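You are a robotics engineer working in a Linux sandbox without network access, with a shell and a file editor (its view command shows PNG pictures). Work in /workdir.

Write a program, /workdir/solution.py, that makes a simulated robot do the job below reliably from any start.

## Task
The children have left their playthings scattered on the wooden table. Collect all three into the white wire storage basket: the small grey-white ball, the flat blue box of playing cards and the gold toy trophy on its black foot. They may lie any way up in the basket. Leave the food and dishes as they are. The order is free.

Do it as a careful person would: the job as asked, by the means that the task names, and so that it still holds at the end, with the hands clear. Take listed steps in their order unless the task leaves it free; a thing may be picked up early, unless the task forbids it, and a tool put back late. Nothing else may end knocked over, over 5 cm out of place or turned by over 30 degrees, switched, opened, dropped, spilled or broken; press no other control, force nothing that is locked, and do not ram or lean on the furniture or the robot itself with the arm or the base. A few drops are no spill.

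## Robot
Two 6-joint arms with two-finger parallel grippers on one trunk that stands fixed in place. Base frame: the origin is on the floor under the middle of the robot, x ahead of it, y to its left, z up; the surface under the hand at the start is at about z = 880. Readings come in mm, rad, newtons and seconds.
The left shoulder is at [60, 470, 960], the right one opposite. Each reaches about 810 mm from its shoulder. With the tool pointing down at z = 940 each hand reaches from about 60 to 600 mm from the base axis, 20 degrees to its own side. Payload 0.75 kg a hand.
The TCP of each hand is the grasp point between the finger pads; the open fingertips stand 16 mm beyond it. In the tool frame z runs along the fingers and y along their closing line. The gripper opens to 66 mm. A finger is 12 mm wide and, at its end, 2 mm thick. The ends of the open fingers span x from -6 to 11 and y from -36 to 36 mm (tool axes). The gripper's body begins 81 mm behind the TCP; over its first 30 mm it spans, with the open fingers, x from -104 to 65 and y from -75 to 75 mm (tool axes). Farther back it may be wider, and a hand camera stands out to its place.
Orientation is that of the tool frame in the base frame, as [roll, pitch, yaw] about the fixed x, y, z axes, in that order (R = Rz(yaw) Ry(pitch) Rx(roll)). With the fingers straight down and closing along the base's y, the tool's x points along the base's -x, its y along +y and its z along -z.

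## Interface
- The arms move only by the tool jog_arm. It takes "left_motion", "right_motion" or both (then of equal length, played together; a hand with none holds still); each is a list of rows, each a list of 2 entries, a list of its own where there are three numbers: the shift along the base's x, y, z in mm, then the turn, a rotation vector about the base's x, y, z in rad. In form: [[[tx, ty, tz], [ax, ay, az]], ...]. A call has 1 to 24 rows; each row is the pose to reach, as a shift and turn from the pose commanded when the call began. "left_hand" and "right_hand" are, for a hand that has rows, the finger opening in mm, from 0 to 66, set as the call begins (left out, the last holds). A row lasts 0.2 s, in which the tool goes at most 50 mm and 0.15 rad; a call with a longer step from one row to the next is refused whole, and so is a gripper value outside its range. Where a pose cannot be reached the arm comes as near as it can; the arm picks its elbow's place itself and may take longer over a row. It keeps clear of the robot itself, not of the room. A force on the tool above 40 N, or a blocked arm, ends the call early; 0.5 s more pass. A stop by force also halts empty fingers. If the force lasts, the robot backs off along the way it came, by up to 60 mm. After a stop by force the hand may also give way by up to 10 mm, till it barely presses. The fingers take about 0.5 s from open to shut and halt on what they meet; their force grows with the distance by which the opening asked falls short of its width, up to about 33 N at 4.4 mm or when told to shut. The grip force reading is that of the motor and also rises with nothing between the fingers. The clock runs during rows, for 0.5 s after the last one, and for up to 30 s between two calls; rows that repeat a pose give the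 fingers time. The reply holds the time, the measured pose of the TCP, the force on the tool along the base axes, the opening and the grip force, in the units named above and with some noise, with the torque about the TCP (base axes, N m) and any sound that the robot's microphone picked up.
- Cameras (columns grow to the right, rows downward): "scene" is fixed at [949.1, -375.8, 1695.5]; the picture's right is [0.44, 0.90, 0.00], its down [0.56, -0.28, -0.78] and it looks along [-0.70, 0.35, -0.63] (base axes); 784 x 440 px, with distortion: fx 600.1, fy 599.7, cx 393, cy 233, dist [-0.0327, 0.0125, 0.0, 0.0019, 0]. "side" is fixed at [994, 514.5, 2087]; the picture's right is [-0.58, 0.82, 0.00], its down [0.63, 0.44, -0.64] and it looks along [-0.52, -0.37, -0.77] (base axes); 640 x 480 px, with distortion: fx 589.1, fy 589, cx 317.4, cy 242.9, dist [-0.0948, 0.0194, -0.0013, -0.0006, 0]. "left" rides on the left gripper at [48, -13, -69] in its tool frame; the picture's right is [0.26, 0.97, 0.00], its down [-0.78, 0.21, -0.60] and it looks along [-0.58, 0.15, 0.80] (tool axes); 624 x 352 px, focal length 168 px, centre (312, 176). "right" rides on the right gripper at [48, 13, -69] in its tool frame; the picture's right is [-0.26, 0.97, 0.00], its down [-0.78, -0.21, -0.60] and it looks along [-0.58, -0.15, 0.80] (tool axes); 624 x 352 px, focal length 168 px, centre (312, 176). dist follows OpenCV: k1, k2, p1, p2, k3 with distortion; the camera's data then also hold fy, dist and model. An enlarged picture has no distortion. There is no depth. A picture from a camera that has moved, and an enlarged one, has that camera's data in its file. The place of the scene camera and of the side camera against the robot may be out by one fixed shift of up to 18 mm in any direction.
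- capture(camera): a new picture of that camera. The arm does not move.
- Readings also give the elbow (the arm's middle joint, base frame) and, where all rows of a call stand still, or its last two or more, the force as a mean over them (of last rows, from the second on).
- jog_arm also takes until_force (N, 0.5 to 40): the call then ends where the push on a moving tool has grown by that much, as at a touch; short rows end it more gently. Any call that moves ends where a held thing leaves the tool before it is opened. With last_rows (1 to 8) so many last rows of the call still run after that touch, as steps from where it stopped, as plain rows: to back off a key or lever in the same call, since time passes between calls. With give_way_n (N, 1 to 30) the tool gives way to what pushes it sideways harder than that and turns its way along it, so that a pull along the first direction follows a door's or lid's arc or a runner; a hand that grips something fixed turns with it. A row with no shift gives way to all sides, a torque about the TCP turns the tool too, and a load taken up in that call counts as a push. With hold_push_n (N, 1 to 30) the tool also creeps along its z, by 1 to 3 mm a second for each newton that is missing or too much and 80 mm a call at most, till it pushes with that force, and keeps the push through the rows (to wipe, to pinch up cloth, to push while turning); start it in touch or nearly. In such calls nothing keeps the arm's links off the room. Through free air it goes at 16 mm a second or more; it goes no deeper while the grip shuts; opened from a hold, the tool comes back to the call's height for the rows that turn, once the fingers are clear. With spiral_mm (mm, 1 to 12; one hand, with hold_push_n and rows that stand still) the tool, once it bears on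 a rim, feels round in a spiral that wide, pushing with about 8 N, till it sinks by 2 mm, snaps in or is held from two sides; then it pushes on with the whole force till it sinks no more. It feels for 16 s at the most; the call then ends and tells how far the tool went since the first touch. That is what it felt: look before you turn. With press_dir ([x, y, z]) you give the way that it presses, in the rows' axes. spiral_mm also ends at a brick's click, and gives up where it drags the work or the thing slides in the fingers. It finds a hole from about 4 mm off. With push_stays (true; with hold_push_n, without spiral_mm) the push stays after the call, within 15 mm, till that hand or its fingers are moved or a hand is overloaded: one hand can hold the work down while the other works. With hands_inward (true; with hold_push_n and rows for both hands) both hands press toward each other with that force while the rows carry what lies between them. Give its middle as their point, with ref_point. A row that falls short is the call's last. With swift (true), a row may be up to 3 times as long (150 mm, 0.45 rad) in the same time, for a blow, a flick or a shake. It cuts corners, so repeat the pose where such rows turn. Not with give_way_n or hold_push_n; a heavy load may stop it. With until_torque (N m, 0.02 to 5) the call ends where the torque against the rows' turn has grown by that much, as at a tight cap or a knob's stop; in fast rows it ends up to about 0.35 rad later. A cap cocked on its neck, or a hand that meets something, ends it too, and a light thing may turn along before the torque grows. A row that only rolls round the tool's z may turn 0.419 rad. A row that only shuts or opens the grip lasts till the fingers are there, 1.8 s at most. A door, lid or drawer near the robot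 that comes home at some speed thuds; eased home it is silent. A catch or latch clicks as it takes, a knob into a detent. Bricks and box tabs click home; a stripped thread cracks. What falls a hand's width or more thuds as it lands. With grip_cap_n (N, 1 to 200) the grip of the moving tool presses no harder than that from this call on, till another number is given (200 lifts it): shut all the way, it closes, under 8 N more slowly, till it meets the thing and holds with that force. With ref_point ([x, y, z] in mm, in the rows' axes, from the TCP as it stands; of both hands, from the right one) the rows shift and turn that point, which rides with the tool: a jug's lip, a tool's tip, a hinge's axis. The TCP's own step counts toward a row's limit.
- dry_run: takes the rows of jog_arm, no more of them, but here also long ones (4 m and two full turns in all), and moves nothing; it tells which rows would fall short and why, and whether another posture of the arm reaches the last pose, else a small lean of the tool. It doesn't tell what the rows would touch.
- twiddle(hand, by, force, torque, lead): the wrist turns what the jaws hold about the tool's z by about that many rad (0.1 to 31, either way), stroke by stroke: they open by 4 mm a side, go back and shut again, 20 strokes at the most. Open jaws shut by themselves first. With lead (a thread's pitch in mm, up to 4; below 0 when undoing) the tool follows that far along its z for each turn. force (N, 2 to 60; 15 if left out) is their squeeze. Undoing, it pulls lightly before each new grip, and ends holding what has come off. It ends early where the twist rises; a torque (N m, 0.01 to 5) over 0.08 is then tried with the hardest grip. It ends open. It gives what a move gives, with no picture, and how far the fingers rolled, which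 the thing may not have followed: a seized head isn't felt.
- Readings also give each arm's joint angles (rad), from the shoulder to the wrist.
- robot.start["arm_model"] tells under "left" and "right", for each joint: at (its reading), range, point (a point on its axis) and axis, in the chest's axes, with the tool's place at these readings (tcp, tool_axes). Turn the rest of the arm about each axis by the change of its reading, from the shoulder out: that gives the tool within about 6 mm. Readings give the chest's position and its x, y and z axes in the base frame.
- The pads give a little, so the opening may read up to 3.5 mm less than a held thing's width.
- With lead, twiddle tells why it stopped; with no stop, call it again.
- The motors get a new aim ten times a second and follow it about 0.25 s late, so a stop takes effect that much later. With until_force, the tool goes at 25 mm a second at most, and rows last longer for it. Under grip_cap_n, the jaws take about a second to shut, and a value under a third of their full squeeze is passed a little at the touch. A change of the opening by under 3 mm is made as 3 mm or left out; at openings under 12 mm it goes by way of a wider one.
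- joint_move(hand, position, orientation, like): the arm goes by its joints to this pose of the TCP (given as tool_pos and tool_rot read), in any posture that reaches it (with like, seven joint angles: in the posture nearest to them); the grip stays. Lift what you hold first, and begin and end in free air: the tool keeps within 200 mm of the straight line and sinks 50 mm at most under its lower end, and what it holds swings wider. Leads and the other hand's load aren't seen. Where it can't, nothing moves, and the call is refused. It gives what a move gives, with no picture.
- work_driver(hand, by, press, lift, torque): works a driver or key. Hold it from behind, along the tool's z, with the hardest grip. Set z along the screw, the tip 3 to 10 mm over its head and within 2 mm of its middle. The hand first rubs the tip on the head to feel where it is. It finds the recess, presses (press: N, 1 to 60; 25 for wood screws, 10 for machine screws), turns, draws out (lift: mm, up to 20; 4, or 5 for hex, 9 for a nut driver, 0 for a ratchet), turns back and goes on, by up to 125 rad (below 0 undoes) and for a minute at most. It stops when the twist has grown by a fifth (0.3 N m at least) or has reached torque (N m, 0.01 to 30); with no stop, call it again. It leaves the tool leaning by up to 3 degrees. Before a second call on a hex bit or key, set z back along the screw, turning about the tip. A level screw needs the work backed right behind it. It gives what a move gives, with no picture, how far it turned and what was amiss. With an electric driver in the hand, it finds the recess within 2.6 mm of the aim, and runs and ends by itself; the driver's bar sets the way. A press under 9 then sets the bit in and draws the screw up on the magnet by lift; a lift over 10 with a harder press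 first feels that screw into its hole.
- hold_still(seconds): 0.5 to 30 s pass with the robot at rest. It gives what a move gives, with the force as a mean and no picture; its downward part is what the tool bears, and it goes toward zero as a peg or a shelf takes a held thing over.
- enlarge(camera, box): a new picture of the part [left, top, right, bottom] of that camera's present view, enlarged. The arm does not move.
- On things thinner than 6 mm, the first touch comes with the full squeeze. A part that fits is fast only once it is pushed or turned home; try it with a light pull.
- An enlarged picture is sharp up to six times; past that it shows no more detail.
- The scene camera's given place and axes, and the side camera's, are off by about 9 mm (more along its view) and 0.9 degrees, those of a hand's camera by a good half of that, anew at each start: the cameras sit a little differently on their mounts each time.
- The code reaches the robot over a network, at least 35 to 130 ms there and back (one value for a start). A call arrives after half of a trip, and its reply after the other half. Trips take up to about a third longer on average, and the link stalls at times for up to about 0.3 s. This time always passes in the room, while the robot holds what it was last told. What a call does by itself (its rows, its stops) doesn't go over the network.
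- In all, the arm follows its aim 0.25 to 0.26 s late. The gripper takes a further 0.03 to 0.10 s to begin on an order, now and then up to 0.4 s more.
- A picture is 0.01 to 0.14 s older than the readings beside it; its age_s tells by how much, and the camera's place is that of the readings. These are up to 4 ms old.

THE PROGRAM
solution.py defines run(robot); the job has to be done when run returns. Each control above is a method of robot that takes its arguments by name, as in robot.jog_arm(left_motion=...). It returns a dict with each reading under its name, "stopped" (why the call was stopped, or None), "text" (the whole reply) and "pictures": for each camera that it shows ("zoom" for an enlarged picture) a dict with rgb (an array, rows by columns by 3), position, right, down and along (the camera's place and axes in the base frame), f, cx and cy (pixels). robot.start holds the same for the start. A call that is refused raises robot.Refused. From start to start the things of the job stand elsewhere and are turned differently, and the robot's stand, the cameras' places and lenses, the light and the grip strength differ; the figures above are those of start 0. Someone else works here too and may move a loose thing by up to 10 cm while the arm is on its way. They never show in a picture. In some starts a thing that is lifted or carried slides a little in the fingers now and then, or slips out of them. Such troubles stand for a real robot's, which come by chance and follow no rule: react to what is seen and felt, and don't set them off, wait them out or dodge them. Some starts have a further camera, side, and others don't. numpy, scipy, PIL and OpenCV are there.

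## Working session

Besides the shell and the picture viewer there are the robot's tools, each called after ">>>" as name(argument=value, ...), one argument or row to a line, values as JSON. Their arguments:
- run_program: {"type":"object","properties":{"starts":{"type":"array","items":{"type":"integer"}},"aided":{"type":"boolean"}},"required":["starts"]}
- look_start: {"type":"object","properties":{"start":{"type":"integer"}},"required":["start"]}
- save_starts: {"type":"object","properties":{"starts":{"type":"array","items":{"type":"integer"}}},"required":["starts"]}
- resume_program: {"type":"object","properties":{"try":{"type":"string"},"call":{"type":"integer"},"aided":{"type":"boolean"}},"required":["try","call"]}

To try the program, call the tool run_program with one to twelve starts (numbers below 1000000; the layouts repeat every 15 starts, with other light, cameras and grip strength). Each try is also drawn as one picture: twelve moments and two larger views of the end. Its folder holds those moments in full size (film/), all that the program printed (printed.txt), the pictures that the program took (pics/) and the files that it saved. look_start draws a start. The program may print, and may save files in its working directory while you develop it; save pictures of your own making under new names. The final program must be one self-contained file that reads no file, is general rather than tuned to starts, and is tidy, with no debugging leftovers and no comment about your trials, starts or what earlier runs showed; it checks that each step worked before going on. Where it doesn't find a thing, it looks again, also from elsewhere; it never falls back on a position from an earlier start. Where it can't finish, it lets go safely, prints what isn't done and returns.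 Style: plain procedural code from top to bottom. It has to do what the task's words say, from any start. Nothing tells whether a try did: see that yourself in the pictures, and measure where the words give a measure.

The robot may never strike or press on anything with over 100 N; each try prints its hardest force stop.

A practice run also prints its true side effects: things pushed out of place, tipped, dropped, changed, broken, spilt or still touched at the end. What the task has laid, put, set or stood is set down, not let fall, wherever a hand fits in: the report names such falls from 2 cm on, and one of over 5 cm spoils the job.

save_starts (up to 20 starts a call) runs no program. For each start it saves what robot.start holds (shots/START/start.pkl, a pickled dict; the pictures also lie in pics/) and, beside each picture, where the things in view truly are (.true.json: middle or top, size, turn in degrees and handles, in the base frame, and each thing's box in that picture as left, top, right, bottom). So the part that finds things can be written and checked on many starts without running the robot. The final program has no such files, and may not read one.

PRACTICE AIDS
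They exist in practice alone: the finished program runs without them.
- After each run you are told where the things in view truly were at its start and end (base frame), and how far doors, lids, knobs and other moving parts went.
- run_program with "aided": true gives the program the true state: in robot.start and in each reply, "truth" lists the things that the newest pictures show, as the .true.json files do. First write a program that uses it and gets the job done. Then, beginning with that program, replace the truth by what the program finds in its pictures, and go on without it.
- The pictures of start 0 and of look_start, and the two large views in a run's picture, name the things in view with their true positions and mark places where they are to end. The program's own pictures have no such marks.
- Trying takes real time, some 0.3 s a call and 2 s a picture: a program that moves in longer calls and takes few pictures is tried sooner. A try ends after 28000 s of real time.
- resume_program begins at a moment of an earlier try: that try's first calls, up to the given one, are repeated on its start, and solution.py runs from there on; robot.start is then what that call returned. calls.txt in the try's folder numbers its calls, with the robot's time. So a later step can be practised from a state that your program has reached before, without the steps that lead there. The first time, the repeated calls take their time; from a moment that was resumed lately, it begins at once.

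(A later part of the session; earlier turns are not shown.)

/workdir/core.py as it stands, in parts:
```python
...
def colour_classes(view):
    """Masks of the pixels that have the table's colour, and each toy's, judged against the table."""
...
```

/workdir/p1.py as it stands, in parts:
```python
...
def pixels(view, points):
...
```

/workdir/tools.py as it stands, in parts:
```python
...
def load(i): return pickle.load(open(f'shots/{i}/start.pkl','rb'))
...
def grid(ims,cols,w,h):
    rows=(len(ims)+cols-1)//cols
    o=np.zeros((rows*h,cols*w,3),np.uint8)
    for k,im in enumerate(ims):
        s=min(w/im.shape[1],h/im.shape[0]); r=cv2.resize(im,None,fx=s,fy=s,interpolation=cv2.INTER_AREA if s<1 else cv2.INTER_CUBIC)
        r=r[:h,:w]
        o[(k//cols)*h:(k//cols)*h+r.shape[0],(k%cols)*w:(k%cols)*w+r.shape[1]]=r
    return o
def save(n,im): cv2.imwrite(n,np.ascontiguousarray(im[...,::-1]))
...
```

```bash
cd /workdir && cat p5.py; cat wrap.py; cat exp1.py; cat rep.sh
```

```text
# ---------------------------------------------------------------- finding things

def levelled(basket):
    return frame(turn(z=heading(basket)), [*basket[:2, 3], TABLE])


def quality(fit):
    return fit[1] * fit[2]


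def hands_for(place):
    return sorted(SIDE, key=lambda hand: norm(place - shoulder(hand)))


def other_hand(hand):
    return "left" if hand == "right" else "right"


def travel(state, hand, goal):
    """Take an empty hand to the goal: straight where that is clear, else up over everything, across and down."""
    start, height = tool_now(state, hand), TABLE + BASKET_TOP + 45
    stops = [raised(pose, height - pose[2, 3]) for pose in (start, goal) if pose[2, 3] < height]
    if stops and clearance(way_between(hand, start, goal, 25), np.r_[obstacles(state), dishes(state)]) > 18:
        stops = []
    return move(state, hand, stops + [goal])


def go_home(state, hand):
    """Take the hand clear of everything, to where its camera overlooks its side of the table."""
    home = frame(pointing(-0.3 * SIDE[hand], 0.33), [280, 335 * SIDE[hand], 1235])
    for _ in range(3):
        if norm(tool_now(state, hand)[:3, 3] - home[:3, 3]) < 30:
            break
        travel(state, hand, home)


def calibrate(state):
    """Bring both arms and all cameras into agreement, with the basket as the common mark. Returns False if that fails."""
    marks = {camera: search_basket(look(state, camera)) for camera in state["fixed"]}
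    witness = max(marks, key=lambda camera: quality(marks[camera]))
    found = marks[witness]
    if quality(found) < 0.4:
        found = max((search_basket(look(state, hand)) for hand in SIDE), key=quality)
    if quality(found) < 0.3:
        return False
    state["basket"] = rough = levelled(found[0])
    sightings = []
    for hand in SIDE:
        seated, earlier = calibrate_camera(state, hand), len(sightings)
        for roll in np.array([-1.8, 1.8, 0.0]) * SIDE[hand]:
            travel(state, hand, plan_sighting(state, hand, roll))
            seated = seated or calibrate_camera(state, hand)
            view, tool = look(state, hand), tool_now(state, hand)
            spread = spread_of(3, 3, 14, 6) if len(sightings) == earlier else spread_of(2, 2, 7, 6)
            basket, share, seen = align(view, "basket", lambda eye: basket_wires(), state["basket"], tool[:3, 3], spread)
            if seated and share > 0.4 and seen > 0.3:
                sightings.append((hand, read_angles(state, hand), inv(tool) @ basket))
                calibrate_arms(state, rough, sightings)
        go_home(state, hand)
        if len(sightings) < earlier + 2:
            return False
    views = {camera: look(state, camera) for camera in marks}
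    fits = {camera: fit_thing(views[camera], "basket", marks[camera][0], spread_of(0.3, 1, 5, 2)) for camera in marks}
    if quality(fits[witness]) < 0.6 * quality(marks[witness]) or norm((fits[witness][0] - marks[witness][0])[:3, 3]) > 8:
        return False
    for camera, view in views.items():
        fit = fit_thing(view, "basket", state["basket"], spread_of(1, 1, 18, 10))
        if quality(fit) > 0.4:
            state["fixed"][camera] = state["basket"] @ inv(fit[0]) @ view["pose"]
    return True


def follow_basket(state, views):
    """Note where the basket now stands. Returns True if it has been moved."""
    views = views[:len(state["fixed"])]
    fit = max((fit_thing(view, "basket", state["basket"], spread_of(0.1, 1, 4, 1)) for view in views), key=quality)
    if quality(fit) < 0.6:
        fit = max([fit] + [search_basket(view) for view in views], key=quality)
    change = inv(state["basket"]) @ levelled(fit[0])
    moved = quality(fit) > 0.4 and norm(change[:2, 3]) + BASKET_HALF[0] * abs(change[1, 0]) > 10
    if moved:
        state["basket"] = levelled(fit[0])
    return moved


def locate(state, views, name, weight):
    """The toy's pose as the pictures show it, or None. A pose that was measured closely is kept while it still fits."""
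    measured = state["measured"].get(name)
    weight = weight * np.where(basket_cells(state) & (name in state["delivered"]), 1.4, 1)
    if measured is not None:
        weight = weight * np.where(norm(GRID - measured[:2, 3], axis=-1) < 20, 1.4, 1)
    score, pose = search_toy(views, name, weight, state["doubted"][name])
    if score < LEAST_SCORE[name]:
        return None
    pose = raised(pose, BASKET_FLOOR * in_basket(state, pose))
    return measured if measured is not None and norm((pose - measured)[:3, 3]) < 24 else pose


def survey(state, thorough):
    """Look with every camera, if thorough also from several places, and note where everything is."""
    views = [look(state, camera) for camera in [*state["fixed"], *SIDE]]
    follow_basket(state, views)
    for hand in SIDE if thorough else ():
        for y in (100, 330, 560):
            vantage = plan_vantage(state, hand, np.array([450, y * SIDE[hand], TABLE]))
            if vantage is not None and travel(state, hand, vantage):
                views.append(look(state, hand))
        go_home(state, hand)
    for view in views:
        if view["classes"]:
            state["bare counts"] += top_view(view, view["classes"]["wood"], 0)
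            state["view counts"] += top_view(view, view["clear"], 0)
    weight = np.maximum(table_cells(state) * np.where(WITHIN_REACH, 1, 0.6 * thorough), basket_cells(state))
    for name in TOYS:
        state["toys"][name] = locate(state, views, name, weight)


def basket_changed(state, held):
    """Look whether the basket, or a toy in it, has been moved, and note where to."""
    views = [look(state, camera) for camera in [*state["fixed"], *SIDE]]
    inside = [name for name, pose in state["toys"].items() if name != held and pose is not None and in_basket(state, pose)]
    changed = follow_basket(state, views)
    for name in inside:
        pose = locate(state, views, name, basket_cells(state))
        if pose is not None and norm((pose - state["toys"][name])[:2, 3]) > 24:
            state["toys"][name], changed = pose, True
    return changed


def measure(state, hand, name, doubt, tilt=1.0):
    """Measure a toy's pose with the hand's camera or, failing that, with a fixed one that shows it very clearly.

    Returns False if it is not within about doubt of its known place.
    """
    known = state["toys"][name]
    around = apply(known, surface(name) + unit(surface(name)) * (8 + 1.5 * doubt))
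    can_turn = name == "box" or rest(name, known) != "usual"
    spread = spread_of(tilt, doubt * 0.7 if can_turn else 0.01, doubt, 2 + tilt)
    for camera in [hand, *state["fixed"]]:
        pose, share, seen = fit_thing(look_closely(state, camera, around), name, known, spread)
        if share > (LEAST_SHARE[name] if camera == hand else 0.8) and seen > 0.3:
            state["toys"][name] = state["measured"][name] = pose
            return True
    return False


def confirm(state, name):
    """Look at a toy from close by. Returns the hand that has measured it, or None if it is not there."""
    known = state["toys"][name]
    for hand in hands_for(known[:3, 3]):
        vantage = plan_vantage(state, hand, known[:3, 3])
        if vantage is None:
            continue
        if travel(state, hand, vantage) and (measure(state, hand, name, 9) or measure(state, hand, name, 14, 14)):
            return hand
        break
    state["measured"].pop(name, None)
    state["doubted"][name].append(known)
    return None


def has_slid(state, hand, name):
    """Look whether the held toy has turned or slid between the pads, and note how it now sits."""
    if name == "ball":
        return False
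    tool, grip = tool_now(state, hand), state[hand]["grip"]
    view = look_closely(state, hand, apply(tool @ grip, surface(name) * 1.3))
    view["pose"] = state[hand]["camera"]
    spread = np.array([2 * DEGREE, 12 * DEGREE, 2 * DEGREE, 4, 1.5, 4])
    fitted, share, seen = align(view, name, lambda eye: outline(name, eye, state["toys"][name][2, :3]), grip, np.zeros(3), spread)
    if share < LEAST_SHARE[name] or seen < 0.3 or norm(apply(fitted - grip, surface(name)), axis=1).max() < 12:
        return False
    state[hand]["grip"] = fitted
    return True


# ---------------------------------------------------------------- handling

def short_of(state, hand, goal):
    """How far over the goal the fingers have stayed."""
    return tool_now(state, hand)[2, 3] - goal[2, 3]


def pick(state, hand, name, grasp, side):
    """Close in on the toy, measuring it again on the way, and grip it. Returns False, with the hand clear, if that fails."""
    hold = inv(state["toys"][name]) @ grasp
    narrowest, widest = GRIP_WIDTHS[name][rest(name, state["toys"][name]) != "usual"]
    if not travel(state, hand, backed_off(grasp, 110)) or not measure(state, hand, name, 5):
        return False
    for _ in range(3):
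        hover = way_in(name, state["toys"][name], state["toys"][name] @ hold, side)[0]
        if not move(state, hand, [raised(hover, 15), hover], 15) or not measure(state, hand, name, 4):
            break
        thing = state["toys"][name]
        way = way_in(name, thing, thing @ hold, side)
        if norm((way[0] - tool_now(state, hand))[:3, 3]) > 6:
            continue
        del state["measured"][name]
        if settle(state, hand, way[0]) and move(state, hand, way[1:], 4, free=False) and short_of(state, hand, way[-1]) < 7:
            if narrowest < set_fingers(state, hand, 0) < widest:
                state["toys"][name] = shifted(thing, (way[-1] - thing @ hold)[:3, 3])
                state[hand]["grip"] = inv(tool_now(state, hand)) @ state["toys"][name]
                return True
            set_fingers(state, hand, 66)
        move(state, hand, [raised(tool_now(state, hand), 25)], 8)
        break
    move(state, hand, [backed_off(grasp, 110)], 15)
    return False


def carry(state, hand, goals, step=18.0):
    return holds(state, hand) and move(state, hand, goals, step) and holds(state, hand)


def bring_down(state, hand, name, way):
    """Carry the toy to the top of this way and nearly to its end. Returns False where anything is not as planned."""
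    for stop in (way[0], way[way[:, 2, 3] > way[-1, 2, 3] + 35][-1]):
        if not carry(state, hand, [stop], 15) or short_of(state, hand, stop) > 12:
            return False
        if any([has_slid(state, hand, name), basket_changed(state, name)]):
            return False
    return True


def set_down(state, hand, name, low):
    """Lower the held toy step by step till it rests, let it go and lift the fingers off it."""
    for pose in way_between(hand, tool_now(state, hand), low, 14):
        if not move(state, hand, [pose], 5, free=False) or short_of(state, hand, pose) > 7:
            break
    set_fingers(state, hand, 66)
    state["toys"][name] = tool_now(state, hand) @ state[hand]["grip"]
    if in_basket(state, state["toys"][name]):
        state["delivered"].add(name)
    move(state, hand, [raised(tool_now(state, hand), 22)], 6)


def put(state, hand, name, spots_for):
    """Carry the toy that has just been gripped to one of these spots. Returns False if it has not got there.

    Where there is no way to them, the toy goes to a free place on the table, or back to where it was.
    """
    thing, rise = state["toys"][name], way_up(tool_now(state, hand))
    lifted = carry(state, hand, rise[:1], 6) and carry(state, hand, rise[1:])
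    for aim in [spots_for] * 4 + [table_spots] * 3:
        if not lifted or not holds(state, hand):
            break
        _, high, low = plan_release(state, hand, name, state[hand]["grip"], thing, aim)
        if high is None:
            continue
        way = np.r_[[high], way_between(hand, high, low, 10)]
        if bring_down(state, hand, name, way):
            set_down(state, hand, name, low)
            move(state, hand, [way[len(way) // 2]], 15)
            measure(state, hand, name, 6, 4)
            move(state, hand, [high], 18)
            return aim is spots_for
        if short_of(state, hand, high) < -15:
            move(state, hand, [high], 15)
        state["setbacks"] += 1
    back = thing @ inv(state[hand]["grip"])
    if holds(state, hand):
        carry(state, hand, way_up(back)[rise[:, 2, 3] < tool_now(state, hand)[2, 3] + 40][::-1])
    if holds(state, hand):
        set_down(state, hand, name, back)
    set_fingers(state, hand, 66)
    return False


def slide(state, hand, name, tool, shift):
    """Press the shut fingers lightly on the toy and draw it into the open."""
    touch = inv(state["toys"][name]) @ tool
    if not travel(state, hand, backed_off(tool, 110)):
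        return
    if move(state, hand, [backed_off(tool, 40)], 15) and measure(state, hand, name, 5):
        tool = shifted(tool, (state["measured"].pop(name) @ touch - tool)[:3, 3])
        set_fingers(state, hand, 0)
        if move(state, hand, [raised(tool, 12)], 8):
            move(state, hand, [raised(tool, -6), shifted(raised(tool, -6), shift)], 5, free=False)
        move(state, hand, [backed_off(tool_now(state, hand), 40)], 8)
        set_fingers(state, hand, 66)
    move(state, hand, [backed_off(tool_now(state, hand), 70)], 15)


def collect(state, name):
    """One attempt at a toy that lies outside the basket. Returns False after a setback.

    Where the toy is hard to get at, a neighbour is set aside instead, or the toy is slid into the open.
    """
    place, too_tight = state["toys"][name][:3, 3], 25 + 10 * state["setbacks"]
    neighbours = [other for other, pose in state["toys"].items() if other != name and pose is not None
                  and not in_basket(state, pose) and norm(pose[:3, 3] - place) < 200]
    for hand in hands_for(place):
        go_home(state, other_hand(hand))
        cost, grasp, side = plan_grasp(state, hand, name, basket_spots)
        for other in neighbours if cost > too_tight else ():
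            if plan_grasp(state, hand, name, basket_spots, other)[0] < min(too_tight, cost - 10) and confirm(state, other) == hand:
                _, aside, finger = plan_grasp(state, hand, other, table_spots)
                if aside is not None:
                    return pick(state, hand, other, aside, finger) and put(state, hand, other, table_spots)
        if grasp is None or (name == "box" and cost > too_tight):
            _, tool, shift = plan_slide(state, hand, name)
            if tool is not None:
                slide(state, hand, name, tool, shift)
                return False
        if grasp is not None:
            return pick(state, hand, name, grasp, side) and put(state, hand, name, basket_spots)
    return False


# ---------------------------------------------------------------- the job

def new_state(robot):
    state = {"robot": robot, "reply": robot.start, "setbacks": 0,
             "bare counts": np.zeros(GRID.shape[:2]), "view counts": np.zeros(GRID.shape[:2]),
             "toys": dict.fromkeys(TOYS), "measured": {}, "delivered": set(), "doubted": {name: [] for name in TOYS}}
    pictures = robot.start["pictures"]
    state["fixed"] = {camera: given_pose(picture) for camera, picture in pictures.items() if camera not in SIDE}
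    for hand in SIDE:
        tool = read_pose(robot.start, hand)
        state[hand] = {"command": tool, "lag": np.zeros((2, 6)), "offsets": np.zeros(6), "pads": frame(position=PAD_MIDDLE),
                       "camera": inv(tool) @ given_pose(pictures[hand])}
    return state


def is_collected(state, name):
    """Whether the latest survey shows the toy in the basket, where it was set down or where a close look has shown it."""
    pose = state["toys"][name]
    return pose is not None and in_basket(state, pose) and (name in state["delivered"] or pose is state["measured"].get(name))


def run(robot):
    state = new_state(robot)
    for _ in range(3):
        if calibrate(state):
            break
        state["setbacks"] += 1
        for hand in SIDE:
            go_home(state, hand)
    else:
        print("Not done: the basket could not be located, so no toy has been moved.")
        return

    attempts, lost = dict.fromkeys(TOYS, 0), False
    while True:
        survey(state, lost)
        left = [name for name in TOYS if not is_collected(state, name)]
        worth_trying = [name for name in left if attempts[name] < 7]
        if not worth_trying:
            break
        name = min(worth_trying, key=lambda name: attempts[name] // 5)
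        attempts[name] += 1
        lost = state["toys"][name] is None or confirm(state, name) is None
        done = not lost and (in_basket(state, state["toys"][name]) or collect(state, name))
        state["setbacks"] = 0 if done else state["setbacks"] + 1
        for hand in SIDE:
            go_home(state, hand)
    print("Not done: not seen in the basket: " + ", ".join(left) if left else "All three toys are in the basket.")
"""dev wrapper: logs what core does"""
import sys,pickle,time,traceback; sys.path.insert(0,'/workdir')
import numpy as np, cv2
import core as K
from tools import draw,grid,save
np.set_printoptions(suppress=True,precision=1,linewidth=200)
NAMES={'ball':'dryer ball','box':'playing card box','trophy':'trophy','basket':'freezer basket'}
LOG=[];IMS=[];TR={};OUT=open('log.txt','w');S={}
def say(*a): print(*a,file=OUT,flush=True)
def vec(T):
    v=K.vector_of(T); v[:3]/=K.DEGREE; return v
def desc(T): return 'None' if T is None else f"({T[0,3]:.0f},{T[1,3]:.0f},{T[2,3]:.0f} y{np.degrees(K.heading(T)):.0f} t{np.degrees(np.arcsin(np.clip(-T[2,0],-1,1))):.0f} u{T[2,2]:.2f})"
def tru(n):
    t=TR.get(NAMES[n]); return '' if not t else f"[true {[int(v) for v in t['centre']]} y{t.get('yaw')} t{t.get('tilt','')}]"
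class Proxy:
    def __init__(s,r): s.r=r; s.start=r.start; s.Refused=r.Refused; s.n=0; s.note(r.start)
    def note(s,x):
        for t in x.get('truth') or []:
            o=TR.get(t['name']); TR[t['name']]=t
            if o and np.linalg.norm(np.subtract(o['centre'],t['centre']))>(12 if t["name"] in NAMES.values() else 2) and NAMES.get(S.get('held'))!=t['name']: say('   MOVED',s.n,t['name'],o['centre'],t['centre'])
    def __getattr__(s,k):
        def f(**a):
            try: x=getattr(s.r,k)(**a)
            except s.Refused as e: say('   REFUSED',e); raise
            s.n+=1; s.note(x)
            if x.get('stopped'): say('   STOP',s.n,str(x['stopped'])[:150])
            return x
        return f
def wrap(name,after,before=None):
    f=getattr(K,name,None)
    if f is None: return
    def g(*a,**k):
        if before: before(*a,**k)
        t=time.time(); r=f(*a,**k); S['dt']=time.time()-t; after(r,*a,**k); return r
    setattr(K,name,g)
def slim(v): return {k:x for k,x in v.items() if k!='classes'}
def a_align(r,view,name,edges,pose,pivot,spread):
    P,q,seen=r; d=vec(P@np.linalg.inv(pose)); d[3:]=P[:3,3]-pose[:3,3]
    if not(name=='basket' and 'dist' in view and (q<.5 or S.get('cal'))): say(f'  #{S["p"].n} fit {name} q{q:.2f} seen{seen:.2f} d{d} {desc(P)}',tru(name) if name in NAMES else '')
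    if name not in('fingers','basket') or q<.5 and 'dist' not in view:
        im=draw(K,view,edges(K.apply(np.linalg.inv(P),view['pose'][None,:3,3])[0]),P); cv2.putText(im,f'{S["p"].n} {name} {q:.2f}',(5,25),0,.8,(0,255,0),2); IMS.append(im)
    if name!='basket' or not S.get('cal'): LOG.append(('fit',name,slim(view),pose,pivot,spread,r,dict(TR)))
def a_move(r,state,hand,goals,step=25,free=True,**k):
    e=(K.tool_now(state,hand)-goals[-1])[:3,3]; rp=state['reply']; F=np.array(rp[hand+"_wrist_force"])
    S['F']=max(S.get('F',0),np.linalg.norm(F))
    if step<25 or not r or np.linalg.norm(e)>8: say(f'  #{S["p"].n} {hand[0]} mv {desc(goals[-1])} e{e} F{F.round()} w{rp[hand+"_width"]}','' if r else 'STOPPED',tru(S['held']) if S.get('held') else '')
def a_search(r,views,name,*a,**k):
    say(f' search {name} {r[0]:.2f} {desc(r[1])}',tru(name))
    if len(LOG)==0 or LOG[-1][0]!='search': LOG.append(('search',[slim(w) for w in views],dict(TR)))
def a_put(r,s,h,n,f): S['held']=None; say(f'PUT {n}',r,f.__name__[:5],desc(s['toys'][n]),tru(n))
def a_cal(r,s): S['cal']=r; say('CAL',r,s['left']['offsets']/K.DEGREE,s['right']['offsets']/K.DEGREE,desc(s.get('basket')),tru('basket'))
def go(robot,fn=None):
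    wrap('align',a_align); wrap('move',a_move); wrap('search_toy',a_search)
    wrap('set_fingers',lambda r,s,h,w,**k: say(f'  #{S["p"].n} {h[0]} fingers {w} -> {r} grip {s["reply"][h+"_grip_force"]}'))
    for p in('plan_grasp','plan_slide'): wrap(p,lambda r,s,h,n,*a,p=p: say(f' {p} {h} {n} {a[1:]} cost {r[0]:.0f} {desc(r[1])} {r[2]} {S["dt"]:.1f}s'))
    wrap('pick',lambda r,s,h,n,*a: say(f'PICK {n}',r)); wrap('put',a_put,lambda s,h,n,f:S.update(held=n))
    wrap('has_slid',lambda r,s,h,n: r and say(f'SLID {n}',desc(K.tool_now(s,h)@s[h]['grip']),tru(n)))
    wrap('confirm',lambda r,s,n: say(f'CONFIRM {n}',r)); wrap('slide',lambda r,s,h,n,*a: say(f'SLIDE {n}',tru(n)))
    wrap('basket_changed',lambda r,*a: r and say('BASKET CHANGED')); wrap('follow_basket',lambda r,s,v: r and say('BASKET MOVED',desc(s['basket']),tru('basket')))
    wrap('calibrate',a_cal,lambda s:S.update(cal=False)); wrap('survey',lambda r,s,t:None,lambda s,t:say('SURVEY',t))
    S['p']=Proxy(robot)
    try: (fn or K.run)(S['p'])
    except Exception: say(traceback.format_exc()); raise
    finally:
        say('END maxF',round(S.get('F',0)))
        pickle.dump(LOG,open('log.pkl','wb'))
        if IMS: save('fits.png',grid(IMS[:24],4,468,264))
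"""dev: fixed-camera measure comparison; knock the trophy over; stand the box; then run the normal loop"""
import sys; sys.path.insert(0,'/workdir')
import wrap, numpy as np
from wrap import K,say,desc,tru
from numpy.linalg import inv,norm
def exp(robot):
    s=K.new_state(robot); K.calibrate(s); K.survey(s,False); rng=np.random.default_rng(int(abs(s['basket'][1,3])*100)); h='left'
    for n in K.TOYS:
        hh=K.confirm(s,n); P=s['toys'][n]
        for c in s['fixed']:
            Q,q,seen=K.fit_thing(K.look_closely(s,c,K.apply(P,K.surface(n)*1.6)),n,P,K.spread_of(1,3,5,3)); say('FIX',n,c,round(q,2),round(seen,2),(Q-P)[:3,3])
        K.go_home(s,hh)
    K.confirm(s,'trophy'); _,g,side=K.plan_grasp(s,h,'trophy',K.table_spots)
    if K.pick(s,h,'trophy',g,side):
        T=K.tool_now(s,h); th=s['toys']['trophy']; K.move(s,h,K.way_up(T))
        for _ in range(300):
            sp=K.table_spots(s,h,'trophy',th)[0][rng.integers(12)]
            P=K.frame(K.turn(z=rng.uniform(0,6.3))@K.turn(y=rng.choice([-.6,.6]))@K.turn(z=-K.heading(T))@th[:3,:3],sp); P=K.raised(P,2-(K.surface('trophy')@P[2,:3]).min())
            low=P@inv(s[h]['grip']); tip=P[:2,3]+K.unit(P[:2,2])*130
            if np.isfinite(K.strain(h,K.raised(low,[0,170]))).all() and 340<tip[0]<520 and low[2,2]<-.6: break
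        K.move(s,h,[K.raised(low,170),low],14); K.set_fingers(s,h,66); K.move(s,h,[K.backed_off(low,60)],20); K.go_home(s,h); robot.hold_still(seconds=3); K.look(s,h); say('KNOCKED',tru('trophy'),wrap.S['p'].n)
    K.new_state=lambda r:s; K.calibrate=lambda s:True; s['measured']={}; K.TOYS=('trophy','box','ball')[::-1]
    K.run(robot)
def go(robot): wrap.go(robot,exp)
# short digest of runs: sh rep.sh 013
for d in /workdir/runs/$1*; do echo "$(basename $d): $(grep -E 'KNOCK|PICK|PUT|CAL|SLID|STOP |MOVED|CHANGED|REFUSED|Error|None$|END|SURVEY True' $d/log.txt | sed -E 's/^(CAL|PUT \w+) (True|False)( table)?.*/\1 \2\3/; s/ True//; s/^ +//; s/; the commanded.*//; s/\.0//g' | tr '\n' ';') $(cat $d/printed.txt | tail -1)"; done
```

```bash
cd /workdir && grep -h FIX runs/020*/log.txt | awk '{$1="";print}' | column -c 200; echo; sed -n '/PUT box/,$p' runs/020_start120/log.txt | cut -c1-190 | head -90
```

```text
PUT box True baske (375,65,894 y95 t0 u1.00) [true [374, 66, 896] y6.0 t0]
SURVEY False
 search ball 4.01 (396,-28,911 y-0 t-0 u1.00) [true [384, -23, 917] y-130.0 t0]
 search box 4.63 (376,56,890 y96 t-0 u1.00) [true [374, 66, 896] y6.0 t0]
 search trophy 1.69 (392,552,910 y-60 t90 u0.00) [true [395, 549, 910] y-144.0 t90]
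  #153 fit trophy q0.78 seen0.93 d[ 0.   0.   6.  10.8 -5.9 -4.1] (403,546,906 y-54 t90 u-0.00) [true [395, 549, 910] y-144.0 t90]
CONFIRM trophy left
 plan_grasp left trophy () cost 11 (394,558,906 y-54 t-0 u-1.00) 1 23.7s
  #155 fit trophy q0.94 seen1.00 d[-0.3 -0.2 -0.  -0.9 -0.2  1.1] (402,546,907 y-54 t90 u0.01) [true [395, 549, 910] y-144.0 t90]
  #156 l mv (393,558,965 y-54 t0 u-1.00) e[-0.2 -0.1 -0.1] F[1. 1. 7.] w65.9  
  #157 fit trophy q0.92 seen0.96 d[-0.  -0.  -0.  -0.1 -0.2  0.8] (402,546,908 y-54 t90 u0.01) [true [395, 549, 910] y-144.0 t90]
  #158 l mv (393,558,908 y-54 t0 u-1.00) e[-0.3  1.4  0.6] F[2. 1. 7.] w65.9  
  #159 l fingers 0 -> 15.3 grip 32.1
PICK trophy True
  #160 l mv (393,559,933 y-54 t1 u-1.00) e[-2.  -0.8 -1. ] F[  2.   0. -11.] w15.3  [true [393, 549, 929] y-137.0 t104]
  #161 l mv (393,559,1098 y-54 t1 u-1.00) e[ 2.5  0.2 -1. ] F[-14.  -3. -13.] w15.3  [true [398, 549, 1093] y-135.0 t107]
   MOVED 162 dryer ball [384.0, -23.0, 917.0] [377.0, -90.0, 917.0]
   MOVED 162 freezer basket [378.0, 46.0, 965.0] [371.0, -21.0, 965.0]
   MOVED 162 playing card box [374.0, 66.0, 896.0] [367.0, -1.0, 896.0]
  #163 l mv (368,141,1100 y-84 t1 u-1.00) e[ 0.9  0.2 -1.3] F[-15.  18. -16.] w15.5  [true [369, 129, 1093] y-159.0 t112]
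  #164 fit trophy q0.77 seen0.38 d[-0.   9.2 -0.3 -5.1 -0.2  2.7] (-22,-1,3 y-0 t-81 u0.16) [true [369, 129, 1093] y-159.0 t112]
SLID trophy (371,119,1097 y-83 t81 u-0.16) [true [369, 129, 1093] y-159.0 t112]
BASKET MOVED (373,-23,880 y96 t-0 u1.00) [true [371, -22, 965] y6.0 t0]
 search ball 2.04 (380,-96,911 y-0 t-0 u1.00) [true [377, -91, 917] y-130.0 t0]
 search box 1.78 (368,8,890 y96 t-0 u1.00) [true [367, -1, 896] y6.0 t0]
BASKET CHANGED
  #171 l mv (361,56,1145 y96 t-22 u-0.93) e[ 2.1  1.  -1. ] F[-15.  16. -16.] w15.5  [true [360, 68, 1134] y31.0 t133]
  #172 fit trophy q0.78 seen0.50 d[ 0.1 12.7  0.3 -0.7  1.4  7.4] (-22,1,10 y0 t-68 u0.38) [true [360, 68, 1134] y31.0 t133]
SLID trophy (360,74,1127 y96 t47 u-0.68) [true [360, 68, 1134] y31.0 t133]
 search ball 1.96 (380,-96,911 y-0 t-0 u1.00) [true [377, -91, 917] y-130.0 t0]
 search box 2.23 (364,-4,890 y84 t-0 u1.00) [true [367, -1, 896] y6.0 t0]
  #178 l mv (357,71,1103 y-39 t20 u-0.94) e[ 1.2 -0.9  0.4] F[ 14. -19.   7.] w15.5  [true [368, 62, 1102] y-126.0 t94]
  #179 fit trophy q0.60 seen0.51 d[ -0.7 -10.   -2.2  -8.1   0.5  -3.2] (-30,1,7 y-2 t-78 u0.21) [true [368, 62, 1102] y-126.0 t94]
 search ball 1.97 (372,-100,911 y-0 t-0 u1.00) [true [377, -91, 917] y-130.0 t0]
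 search box 2.32 (364,-4,890 y84 t-0 u1.00) [true [367, -1, 896] y6.0 t0]
  #184 l mv (364,65,976 y-39 t13 u-0.98) e[-2.9 -2.3  5.7] F[-3.  2. -1.] w15.8  [true [370, 55, 977] y-119.0 t105]
  #185 fit trophy q0.78 seen0.38 d[0.1 9.2 0.3 0.1 0.2 3.2] (-22,1,13 y0 t-59 u0.52) [true [370, 55, 976] y-119.0 t105]
SLID trophy (381,48,974 y-40 t73 u-0.29) [true [370, 55, 976] y-119.0 t105]
 search ball 1.57 (384,-72,911 y-0 t-0 u1.00) [true [377, -91, 917] y-130.0 t0]
 search box 1.35 (356,0,890 y96 t-0 u1.00) [true [367, -1, 896] y6.0 t0]
BASKET CHANGED
  #190 l mv (357,71,1103 y-39 t20 u-0.94) e[ 0.4  1.  -6. ] F[  2.  -1. -11.] w15.8  [true [366, 64, 1094] y-122.0 t100]
  #192 l mv (364,364,1100 y-54 t32 u-0.85) e[ 2.2 -0.1  7.4] F[13. -2.  2.] w15.8  [true [371, 353, 1107] y-146.0 t88]
  #193 fit trophy q0.56 seen0.47 d[-0.4 -8.3 -0.8 -2.4 -0.5 -3.3] (-24,0,10 y-0 t-67 u0.39) [true [371, 353, 1107] y-146.0 t88]
 search ball 2.17 (388,-100,911 y-0 t-0 u1.00) [true [377, -91, 917] y-130.0 t0]
 search box 2.68 (364,-4,890 y84 t-0 u1.00) [true [367, -1, 896] y6.0 t0]
BASKET CHANGED
  #198 l mv (357,374,1108 y-54 t42 u-0.75) e[-0.5  0.3  1.2] F[12.  0.  4.] w15.8  [true [361, 363, 1112] y-153.0 t78]
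  #199 fit trophy q0.66 seen0.43 d[-0.2 -5.3 -0.3  5.4 -1.7 -0.8] (-17,-1,13 y0 t-64 u0.44) [true [361, 363, 1112] y-153.0 t78]
 search ball 2.26 (388,-100,911 y-0 t-0 u1.00) [true [377, -91, 917] y-130.0 t0]
 search box 2.71 (364,0,890 y96 t-0 u1.00) [true [367, -1, 896] y6.0 t0]
  #204 l mv (363,366,950 y-54 t35 u-0.82) e[0.3 1.6 0.9] F[-0.  1.  4.] w15.8  [true [368, 356, 951] y-148.0 t85]
  #205 fit trophy q0.47 seen0.49 d[-0.8 -8.5 -1.5 -1.7  0.8 -4.5] (-24,2,9 y-1 t-67 u0.39) [true [368, 356, 951] y-148.0 t85]
 search ball 2.04 (388,-100,911 y-0 t-0 u1.00) [true [377, -91, 917] y-130.0 t0]
 search box 2.35 (360,0,890 y96 t-0 u1.00) [true [367, -1, 896] y6.0 t0]
  #210 l mv (363,367,937 y-54 t34 u-0.83) e[-0.8 -0.1  0.1] F[-0.  2.  4.] w15.8  [true [368, 355, 937] y-147.0 t86]
  #211 l mv (364,365,924 y-54 t33 u-0.84) e[-0.1  0.3  0.1] F[-4.  1.  0.] w15.8  [true [369, 354, 923] y-146.0 t87]
  #212 l mv (364,364,910 y-54 t32 u-0.85) e[ 1.2 -0.3  2.3] F[0. 3. 6.] w15.8  [true [370, 353, 912] y-145.0 t89]
  #213 l fingers 66 -> 65.9 grip 0.0
  #214 l mv (365,364,934 y-54 t32 u-0.85) e[-1.8 -0.2  0.5] F[  0.  -2. -10.] w65.9  [true [368, 351, 910] y-144.0 t90]
  #215 l mv (361,369,1009 y-54 t38 u-0.79) e[ 0.1 -0.6 -0.7] F[ 1. -2. -9.] w65.9  [true [368, 351, 910] y-144.0 t90]
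  #216 fit trophy q0.89 seen0.63 d[ 0.4  0.3  0.3 -7.2  3.7 -3.7] (374,348,909 y-54 t90 u-0.00) [true [368, 351, 910] y-144.0 t90]
  #217 l mv (357,374,1108 y-54 t42 u-0.75) e[ 2.2  2.9 -0.7] F[ 2. -1. -9.] w65.9  [true [368, 351, 910] y-144.0 t90]
PUT trophy False baske (374,348,909 y-54 t90 u-0.00) [true [368, 351, 910] y-144.0 t90]
SURVEY False
 search ball 2.83 (388,-100,911 y-0 t-0 u1.00) [true [377, -91, 917] y-130.0 t0]
 search box 2.99 (368,-12,890 y96 t-0 u1.00) [true [367, -1, 896] y6.0 t0]
 search trophy 2.82 (372,340,910 y-60 t90 u0.00) [true [368, 351, 910] y-144.0 t90]
  #224 fit trophy q0.85 seen1.00 d[-0.  -0.  -0.1 -0.8 -0.  -3.2] (373,348,905 y-54 t90 u-0.00) [true [368, 351, 910] y-144.0 t90]
CONFIRM trophy left
 plan_grasp left trophy () cost 19 (364,360,905 y-54 t-0 u-1.00) 1 21.0s
  #226 fit trophy q0.91 seen1.00 d[-0.2 -0.1  0.1  0.   0.8  1.7] (373,349,907 y-54 t90 u0.00) [true [368, 351, 910] y-144.0 t90]
  #227 l mv (364,361,965 y-54 t0 u-1.00) e[ 0.1 -0.1  1. ] F[ 2. -1.  7.] w65.9  
  #228 fit trophy q0.92 seen0.96 d[-0.  -0.  -0.1  0.1  0.4  1. ] (373,349,908 y-54 t90 u0.00) [true [368, 351, 910] y-144.0 t90]
  #229 l mv (364,361,908 y-54 t0 u-1.00) e[0.8 0.9 0.4] F[3. 1. 7.] w65.9  
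  #230 l fingers 0 -> 15.3 grip 31.9
PICK trophy True
  #231 l mv (364,362,932 y-54 t-0 u-1.00) e[-3.1  1.4 -2.4] F[  1.   0. -12.] w15.3  [true [366, 353, 933] y-144.0 t90]
  #232 l mv (364,362,1097 y-54 t-0 u-1.00) e[ 0.9  0.2 -2.2] F[-12.   4. -12.] w17.6  [true [366, 356, 1070] y-121.0 t129]
   MOVED 233 dryer ball [377.0, -91.0, 917.0] [370.0, -242.0, 917.0]
   MOVED 233 freezer basket [371.0, -22.0, 965.0] [374.0, -173.0, 965.0]
   MOVED 233 playing card box [367.0, -1.0, 896.0] [372.0, -152.0, 896.0]
  #233 l mv (378,69,1118 y-54 t20 u-0.94) e[ 0.1  1.3 -1.8] F[-13.  16. -13.] w17.6  [true [386, 58, 1095] y-132.0 t107]
  #234 fit trophy q0.69 seen0.42 d[-0.1  2.7 -0.  -3.  -1.4  6.2] (-18,-2,5 y-0 t-88 u0.04) [true [386, 58, 1095] y-132.0 t107]
BASKET MOVED (375,-174,880 y88 t-0 u1.00) [true [374, -173, 965] y-1.0 t0]
 search ball 3.12 (372,-240,911 y-0 t-0 u1.00) [true [370, -242, 917] y-138.0 t0]
 search box 2.59 (368,-156,890 y84 t-0 u1.00) [true [372, -152, 896] y-2.0 t0]
BASKET CHANGED
  #239 l mv (377,359,1099 y-77 t-0 u-1.00) e[ 1.3 -1.8  3. ] F[14. -5.  1.] w17.4  [true [376, 351, 1077] y-143.0 t129]
  #240 fit trophy q0.48 seen0.38 d[ 0.3 21.5  1.3 -0.8  0.4  8.3] (-16,-0,7 y1 t-69 u0.36) [true [376, 351, 1077] y-143.0 t129]bash: column: command not found
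```

```bash
cd /workdir && ls runs/020_start120 runs/020_start120/film; cat runs/020_start120/printed.txt | tail -20
```

```text
runs/020_start120:
calls.txt
film
film.png
fits.png
log.pkl
log.txt
pics
printed.txt
solution.py

runs/020_start120/film:
00_0s.png
01_31s.png
02_61s.png
03_96s.png
04_134s.png
05_170s.png
06_196s.png
07_275s.png
08_317s.png
09_381s.png
10_413s.png
11_465s.png
    t=time.time(); r=f(*a,**k); S['dt']=time.time()-t; after(r,*a,**k); return r
                     ~^^^^^^^^
  File "/workdir/core.py", line 1097, in has_slid
    fitted, share, seen = align(view, name, lambda eye: outline(name, eye, state["toys"][name][2, :3]), grip, np.zeros(3), spread)
                          ~~~~~^^^^^^^^^^^^^^^^^^^^^^^^^^^^^^^^^^^^^^^^^^^^^^^^^^^^^^^^^^^^^^^^^^^^^^^^^^^^^^^^^^^^^^^^^^^^^^^^^^^
  File "/workdir/wrap.py", line 34, in g
    t=time.time(); r=f(*a,**k); S['dt']=time.time()-t; after(r,*a,**k); return r
                     ~^^^^^^^^
  File "/workdir/core.py", line 336, in align
    change, met, seen = improve(change, span * tolerance)
                        ~~~~~~~^^^^^^^^^^^^^^^^^^^^^^^^^^
  File "/workdir/core.py", line 320, in improve
    clear = np.minimum(*(sample(view["clear"], trial + k * normal[:, None]) for k in (-3, 3))) > 0.99
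            ~~~~~~~~~~^^^^^^^^^^^^^^^^^^^^^^^^^^^^^^^^^^^^^^^^^^^^^^^^^^^^^^^^^^^^^^^^^^^^^^^^
  File "/workdir/core.py", line 320, in <genexpr>
    clear = np.minimum(*(sample(view["clear"], trial + k * normal[:, None]) for k in (-3, 3))) > 0.99
                         ~~~~~~^^^^^^^^^^^^^^^^^^^^^^^^^^^^^^^^^^^^^^^^^^^^
  File "/workdir/core.py", line 215, in sample
    table = np.clip(where, -9, 9999).astype(np.float32).reshape(len(where), -1, 2)
ValueError: cannot reshape array of size 0 into shape (0,newaxis,2)
```

```bash
cd /workdir && grep -h FIX runs/020*/log.txt | cut -c5- | paste - - ; echo; sed -n '/PUT box/,$p' runs/020_start111/log.txt | cut -c1-170 | grep -v 'search b' | head -40; ls runs/020_start111/pics | tail -30 | tr '\n' ' '
```

```text
ball scene 0.6 1.0 [-1.9 -2.   1.6]	ball side 0.82 1.0 [ 1.7 -2.1  0.4]
box scene 1.0 1.0 [-2.  -0.8  0.3]	box side 0.96 1.0 [ 1.2 -1.9 -0.4]
trophy scene 0.86 1.0 [-0.5 -0.7 -0.1]	trophy side 0.9 1.0 [ 0.2 -1.5 -0.1]
ball scene 0.8 1.0 [0.4 0.6 0.3]	ball side 0.8 1.0 [ 1.8 -1.4  0.6]
box scene 0.55 1.0 [-2.7  2.6  1.4]	box side 1.0 1.0 [-2.3 -0.  -0.3]
trophy scene 0.91 1.0 [-1.   1.7 -1.7]	trophy side 0.91 1.0 [0.4 0.3 0.6]
ball scene 0.83 1.0 [2.3 0.4 0.3]	ball side 0.88 1.0 [ 0.9 -1.6  0.6]
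box scene 1.0 1.0 [-0.4 -2.1 -1.6]	box side 0.8 1.0 [-3.1  1.1  0.6]
trophy scene 0.83 1.0 [-2.2 -1.9  0.1]	trophy side 0.9 1.0 [-1.2  0.6 -0.3]
ball scene 0.78 1.0 [-1.9  0.7  0.1]	ball side 0.83 1.0 [-0.9 -2.4  1. ]
box scene 0.92 1.0 [-1.9  3.5  0.6]	box side 0.86 1.0 [-1.9  0.4 -0.2]
trophy scene 0.86 1.0 [-0.2  1.8 -2.5]	trophy side 0.93 1.0 [ 0.4  0.3 -1.6]

PUT box True baske (465,-27,895 y-88 t-0 u1.00) [true [460, -31, 896] y1.0 t0]
SURVEY False
 search trophy 0.68 (400,432,910 y-0 t90 u0.00) [true [443, 485, 910] y-10.0 t90]
  #158 fit trophy q0.49 seen0.94 d[ -0.   -0.1  -1.5 -26.7  13.2   3.8] (373,445,914 y-1 t90 u0.00) [true [443, 485, 910] y-10.0 t90]
  #159 fit trophy q0.40 seen1.00 d[  0.   -1.2   2.4 -26.1   3.7   2.7] (374,436,913 y2 t89 u0.02) [true [443, 485, 910] y-10.0 t90]
  #160 fit trophy q0.43 seen1.00 d[  0.    0.1 -20.1  -8.6  -3.9  -1.2] (391,428,909 y-20 t90 u-0.00) [true [443, 485, 910] y-10.0 t90]
  #161 fit trophy q0.54 seen0.94 d[  0.    5.3   0.1 -28.5  12.7  11.4] (372,445,921 y0 t85 u-0.09) [true [443, 485, 910] y-10.0 t90]
  #162 fit trophy q0.56 seen0.95 d[ -1.4  40.6  -3.9 -12.7   4.8  19.2] (387,437,929 y-3 t49 u-0.65) [true [443, 485, 910] y-10.0 t90]
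  #163 fit trophy q0.48 seen1.00 d[ -0.2 -37.3   0.6  -8.1 -25.2  -5.9] (392,407,904 y1 t53 u0.61) [true [443, 485, 910] y-10.0 t90]
CONFIRM trophy None
SURVEY True
 search trophy 1.02 (616,-444,910 y120 t90 u0.00) [true [443, 485, 910] y-10.0 t90]
  #184 fit trophy q0.30 seen1.00 d[-0.1 -0.1  1.8  4.9 -2.6  0.8] (621,-447,911 y122 t90 u-0.00) [true [443, 485, 910] y-10.0 t90]
  #185 fit trophy q0.21 seen1.00 d[ -0.2  -0.1  -0.1  31.9 -15.2  -0.6] (648,-459,909 y120 t90 u-0.00) [true [443, 485, 910] y-10.0 t90]
  #186 fit trophy q0.62 seen1.00 d[ 0.9  0.5  2.2  7.5 14.5 -1.1] (623,-430,909 y122 t89 u0.02) [true [443, 485, 910] y-10.0 t90]
  #187 fit trophy q0.38 seen1.00 d[-1.8 -0.9  3.9 -6.9 21.3 13.7] (609,-423,924 y124 t88 u-0.03) [true [443, 485, 910] y-10.0 t90]
  #188 fit trophy q0.30 seen1.00 d[-12.1  -5.6   9.6   4.6  26.9 -39.7] (621,-417,870 y129 t77 u-0.23) [true [443, 485, 910] y-10.0 t90]
  #189 fit trophy q0.53 seen1.00 d[-2.7 -1.7 -6.4  2.9  4.4  4.2] (619,-440,914 y114 t87 u-0.06) [true [443, 485, 910] y-10.0 t90]
CONFIRM trophy None
SURVEY True
 search trophy 0.71 (604,-476,910 y165 t90 u0.00) [true [443, 485, 910] y-10.0 t90]
  #210 fit trophy q0.29 seen1.00 d[  0.2   0.5 -13.6  11.6   7.2   0.7] (616,-469,911 y151 t89 u0.01) [true [443, 485, 910] y-10.0 t90]
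  #211 fit trophy q0.26 seen1.00 d[ 0.1  0.4  1.4 18.9 -9.  -0.3] (623,-485,910 y166 t90 u0.01) [true [443, 485, 910] y-10.0 t90]
  #212 fit trophy q0.34 seen1.00 d[ 0.1  0.5  7.5 -7.2  4.1 -1.6] (597,-472,908 y172 t90 u0.01) [true [443, 485, 910] y-10.0 t90]
  #213 fit trophy q0.39 seen1.00 d[  7.8  26.2   3.2  12.2 -19.   -4.6] (616,-495,905 y168 t63 u0.46) [true [443, 485, 910] y-10.0 t90]
  #214 fit trophy q0.32 seen1.00 d[ -1.2 -16.3 -21.7  35.2  -6.8 -21.1] (639,-483,889 y144 t74 u-0.26) [true [443, 485, 910] y-10.0 t90]
  #215 fit trophy q0.38 seen1.00 d[ -2.8 -16.8 -10.9   4.9  23.1 -18.3] (609,-453,892 y154 t73 u-0.29) [true [443, 485, 910] y-10.0 t90]
CONFIRM trophy None
SURVEY True
  #230 r mv (401,-330,1160 y-0 t10 u-0.98) e[-0.8  2.8  8.4] F[14.  6. 10.] w65.8  
 search trophy 0.53 (612,-532,910 y-150 t90 u0.00) [true [443, 485, 910] y-10.0 t90]
  #236 fit trophy q0.23 seen1.00 d[ -0.1   0.1   7.    2.5 -12.8   0.4] (615,-545,910 y-143 t90 u0.00) [true [443, 485, 910] y-10.0 t90]
  #237 fit trophy q0.30 seen1.00 d[ 0.1 -0.3 -7.8 15.2 -6.2 -0.6] (627,-538,909 y-158 t90 u-0.01) [true [443, 485, 910] y-10.0 t90]
  #238 fit trophy q0.35 seen1.00 d[ -0.    0.    0.3   2.3 -14.4   2.6] (614,-546,913 y-150 t90 u0.00) [true [443, 485, 910] y-10.0 t90]
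  #239 fit trophy q0.32 seen1.00 d[-24.   33.7 -10.6  14.1  -7.3  -3.9] (626,-539,906 y-158 t49 u0.65) [true [443, 485, 910] y-10.0 t90]
  #240 fit trophy q0.32 seen1.00 d[ 11.  -16.6  -6.9  23.3  -2.1 -18.4] (635,-534,892 y-157 t70 u-0.34) [true [443, 485, 910] y-10.0 t90]
  #241 fit trophy q0.40 seen1.00 d[ -9.8  22.1  12.6   1.5 -14.7  21.9] (614,-547,932 y-138 t66 u0.40) [true [443, 485, 910] y-10.0 t90]
CONFIRM trophy None
SURVEY True
 search trophy 0.53 (616,-564,910 y165 t90 u0.00) [true [443, 485, 910] y-10.0 t90]
348_zoom.json 348_zoom.png 349_zoom.json 349_zoom.png 350_zoom.json 350_zoom.png 351_zoom.json 351_zoom.png 352_zoom.json 352_zoom.png 354_scene.json 354_scene.png 355_side.json 355_side.png 356_left.json 356_left.png 357_right.json 357_right.png 359_left.json 359_left.png 362_left.json 362_left.png 364_left.json 364_left.png 368_right.json 368_right.png 371_right.json 371_right.png 373_right.json 373_right.png 
```

```bash
cd /workdir && cat > tmp/v1.py <<'E'
import sys,pickle; sys.path.insert(0,'/workdir')
import numpy as np,cv2, core as K
from tools import *
L=pickle.load(open('runs/020_start111/log.pkl','rb'))
S=[x for x in L if x[0]=='search']
print(len(S),[len(x[1]) for x in S])
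i=[k for k,x in enumerate(S) if len(x[1])>4][0]
views=S[i][1]; ims=[]
c=np.array([[443,485,910.]])
for v in views[:3]+views[4:7]:
    v['classes']=K.colour_classes(v); p=K.pixels(v,c)[0].astype(int); r=int(v['f']*120/np.linalg.norm(v['pose'][:3,3]-c[0]))
    def crop(im):
        im=cv2.copyMakeBorder(im,400,400,400,400,0); return cv2.resize(im[p[1]+400-r:p[1]+400+r,p[0]+400-r:p[0]+400+r],(240,240))
    ims.append(crop(v['rgb']))
    cl=v['classes']; m=np.dstack([cl['gold'],cl['wood']*.5,cl['black']])*255 if cl else 0*v['rgb']
    ims.append(crop(m.astype(np.uint8)))
save('tmp/a.png',grid(ims,4,240,240))
E
python3 tmp/v1.py; cat tools.py
```

```text
14 [4, 4, 4, 4, 4, 4, 4, 10, 10, 10, 10, 10, 10, 10]
import pickle,json,glob,numpy as np,cv2
def load(i): return pickle.load(open(f'shots/{i}/start.pkl','rb'))
def truth(i):
    d={}
    for f in glob.glob(f'shots/{i}/pics/*.true.json'):
        for t in json.load(open(f))['things']: d[t['name']]=t
    return d
def grid(ims,cols,w,h):
    rows=(len(ims)+cols-1)//cols
    o=np.zeros((rows*h,cols*w,3),np.uint8)
    for k,im in enumerate(ims):
        s=min(w/im.shape[1],h/im.shape[0]); r=cv2.resize(im,None,fx=s,fy=s,interpolation=cv2.INTER_AREA if s<1 else cv2.INTER_CUBIC)
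        r=r[:h,:w]
        o[(k//cols)*h:(k//cols)*h+r.shape[0],(k%cols)*w:(k%cols)*w+r.shape[1]]=r
    return o
def save(n,im): cv2.imwrite(n,np.ascontiguousarray(im[...,::-1]))
def draw(K,view,edges,pose,col=(255,0,0),im=None):
    im=view['rgb'].copy() if im is None else im
    for q in K.pixels(view,K.apply(pose,edges[:,:3])):
        if abs(q).max()<5000: cv2.circle(im,tuple(int(v) for v in np.round(q*16)),14,col,-1,cv2.LINE_AA,4)
    return im
np.set_printoptions(suppress=True,precision=2,linewidth=200)
```

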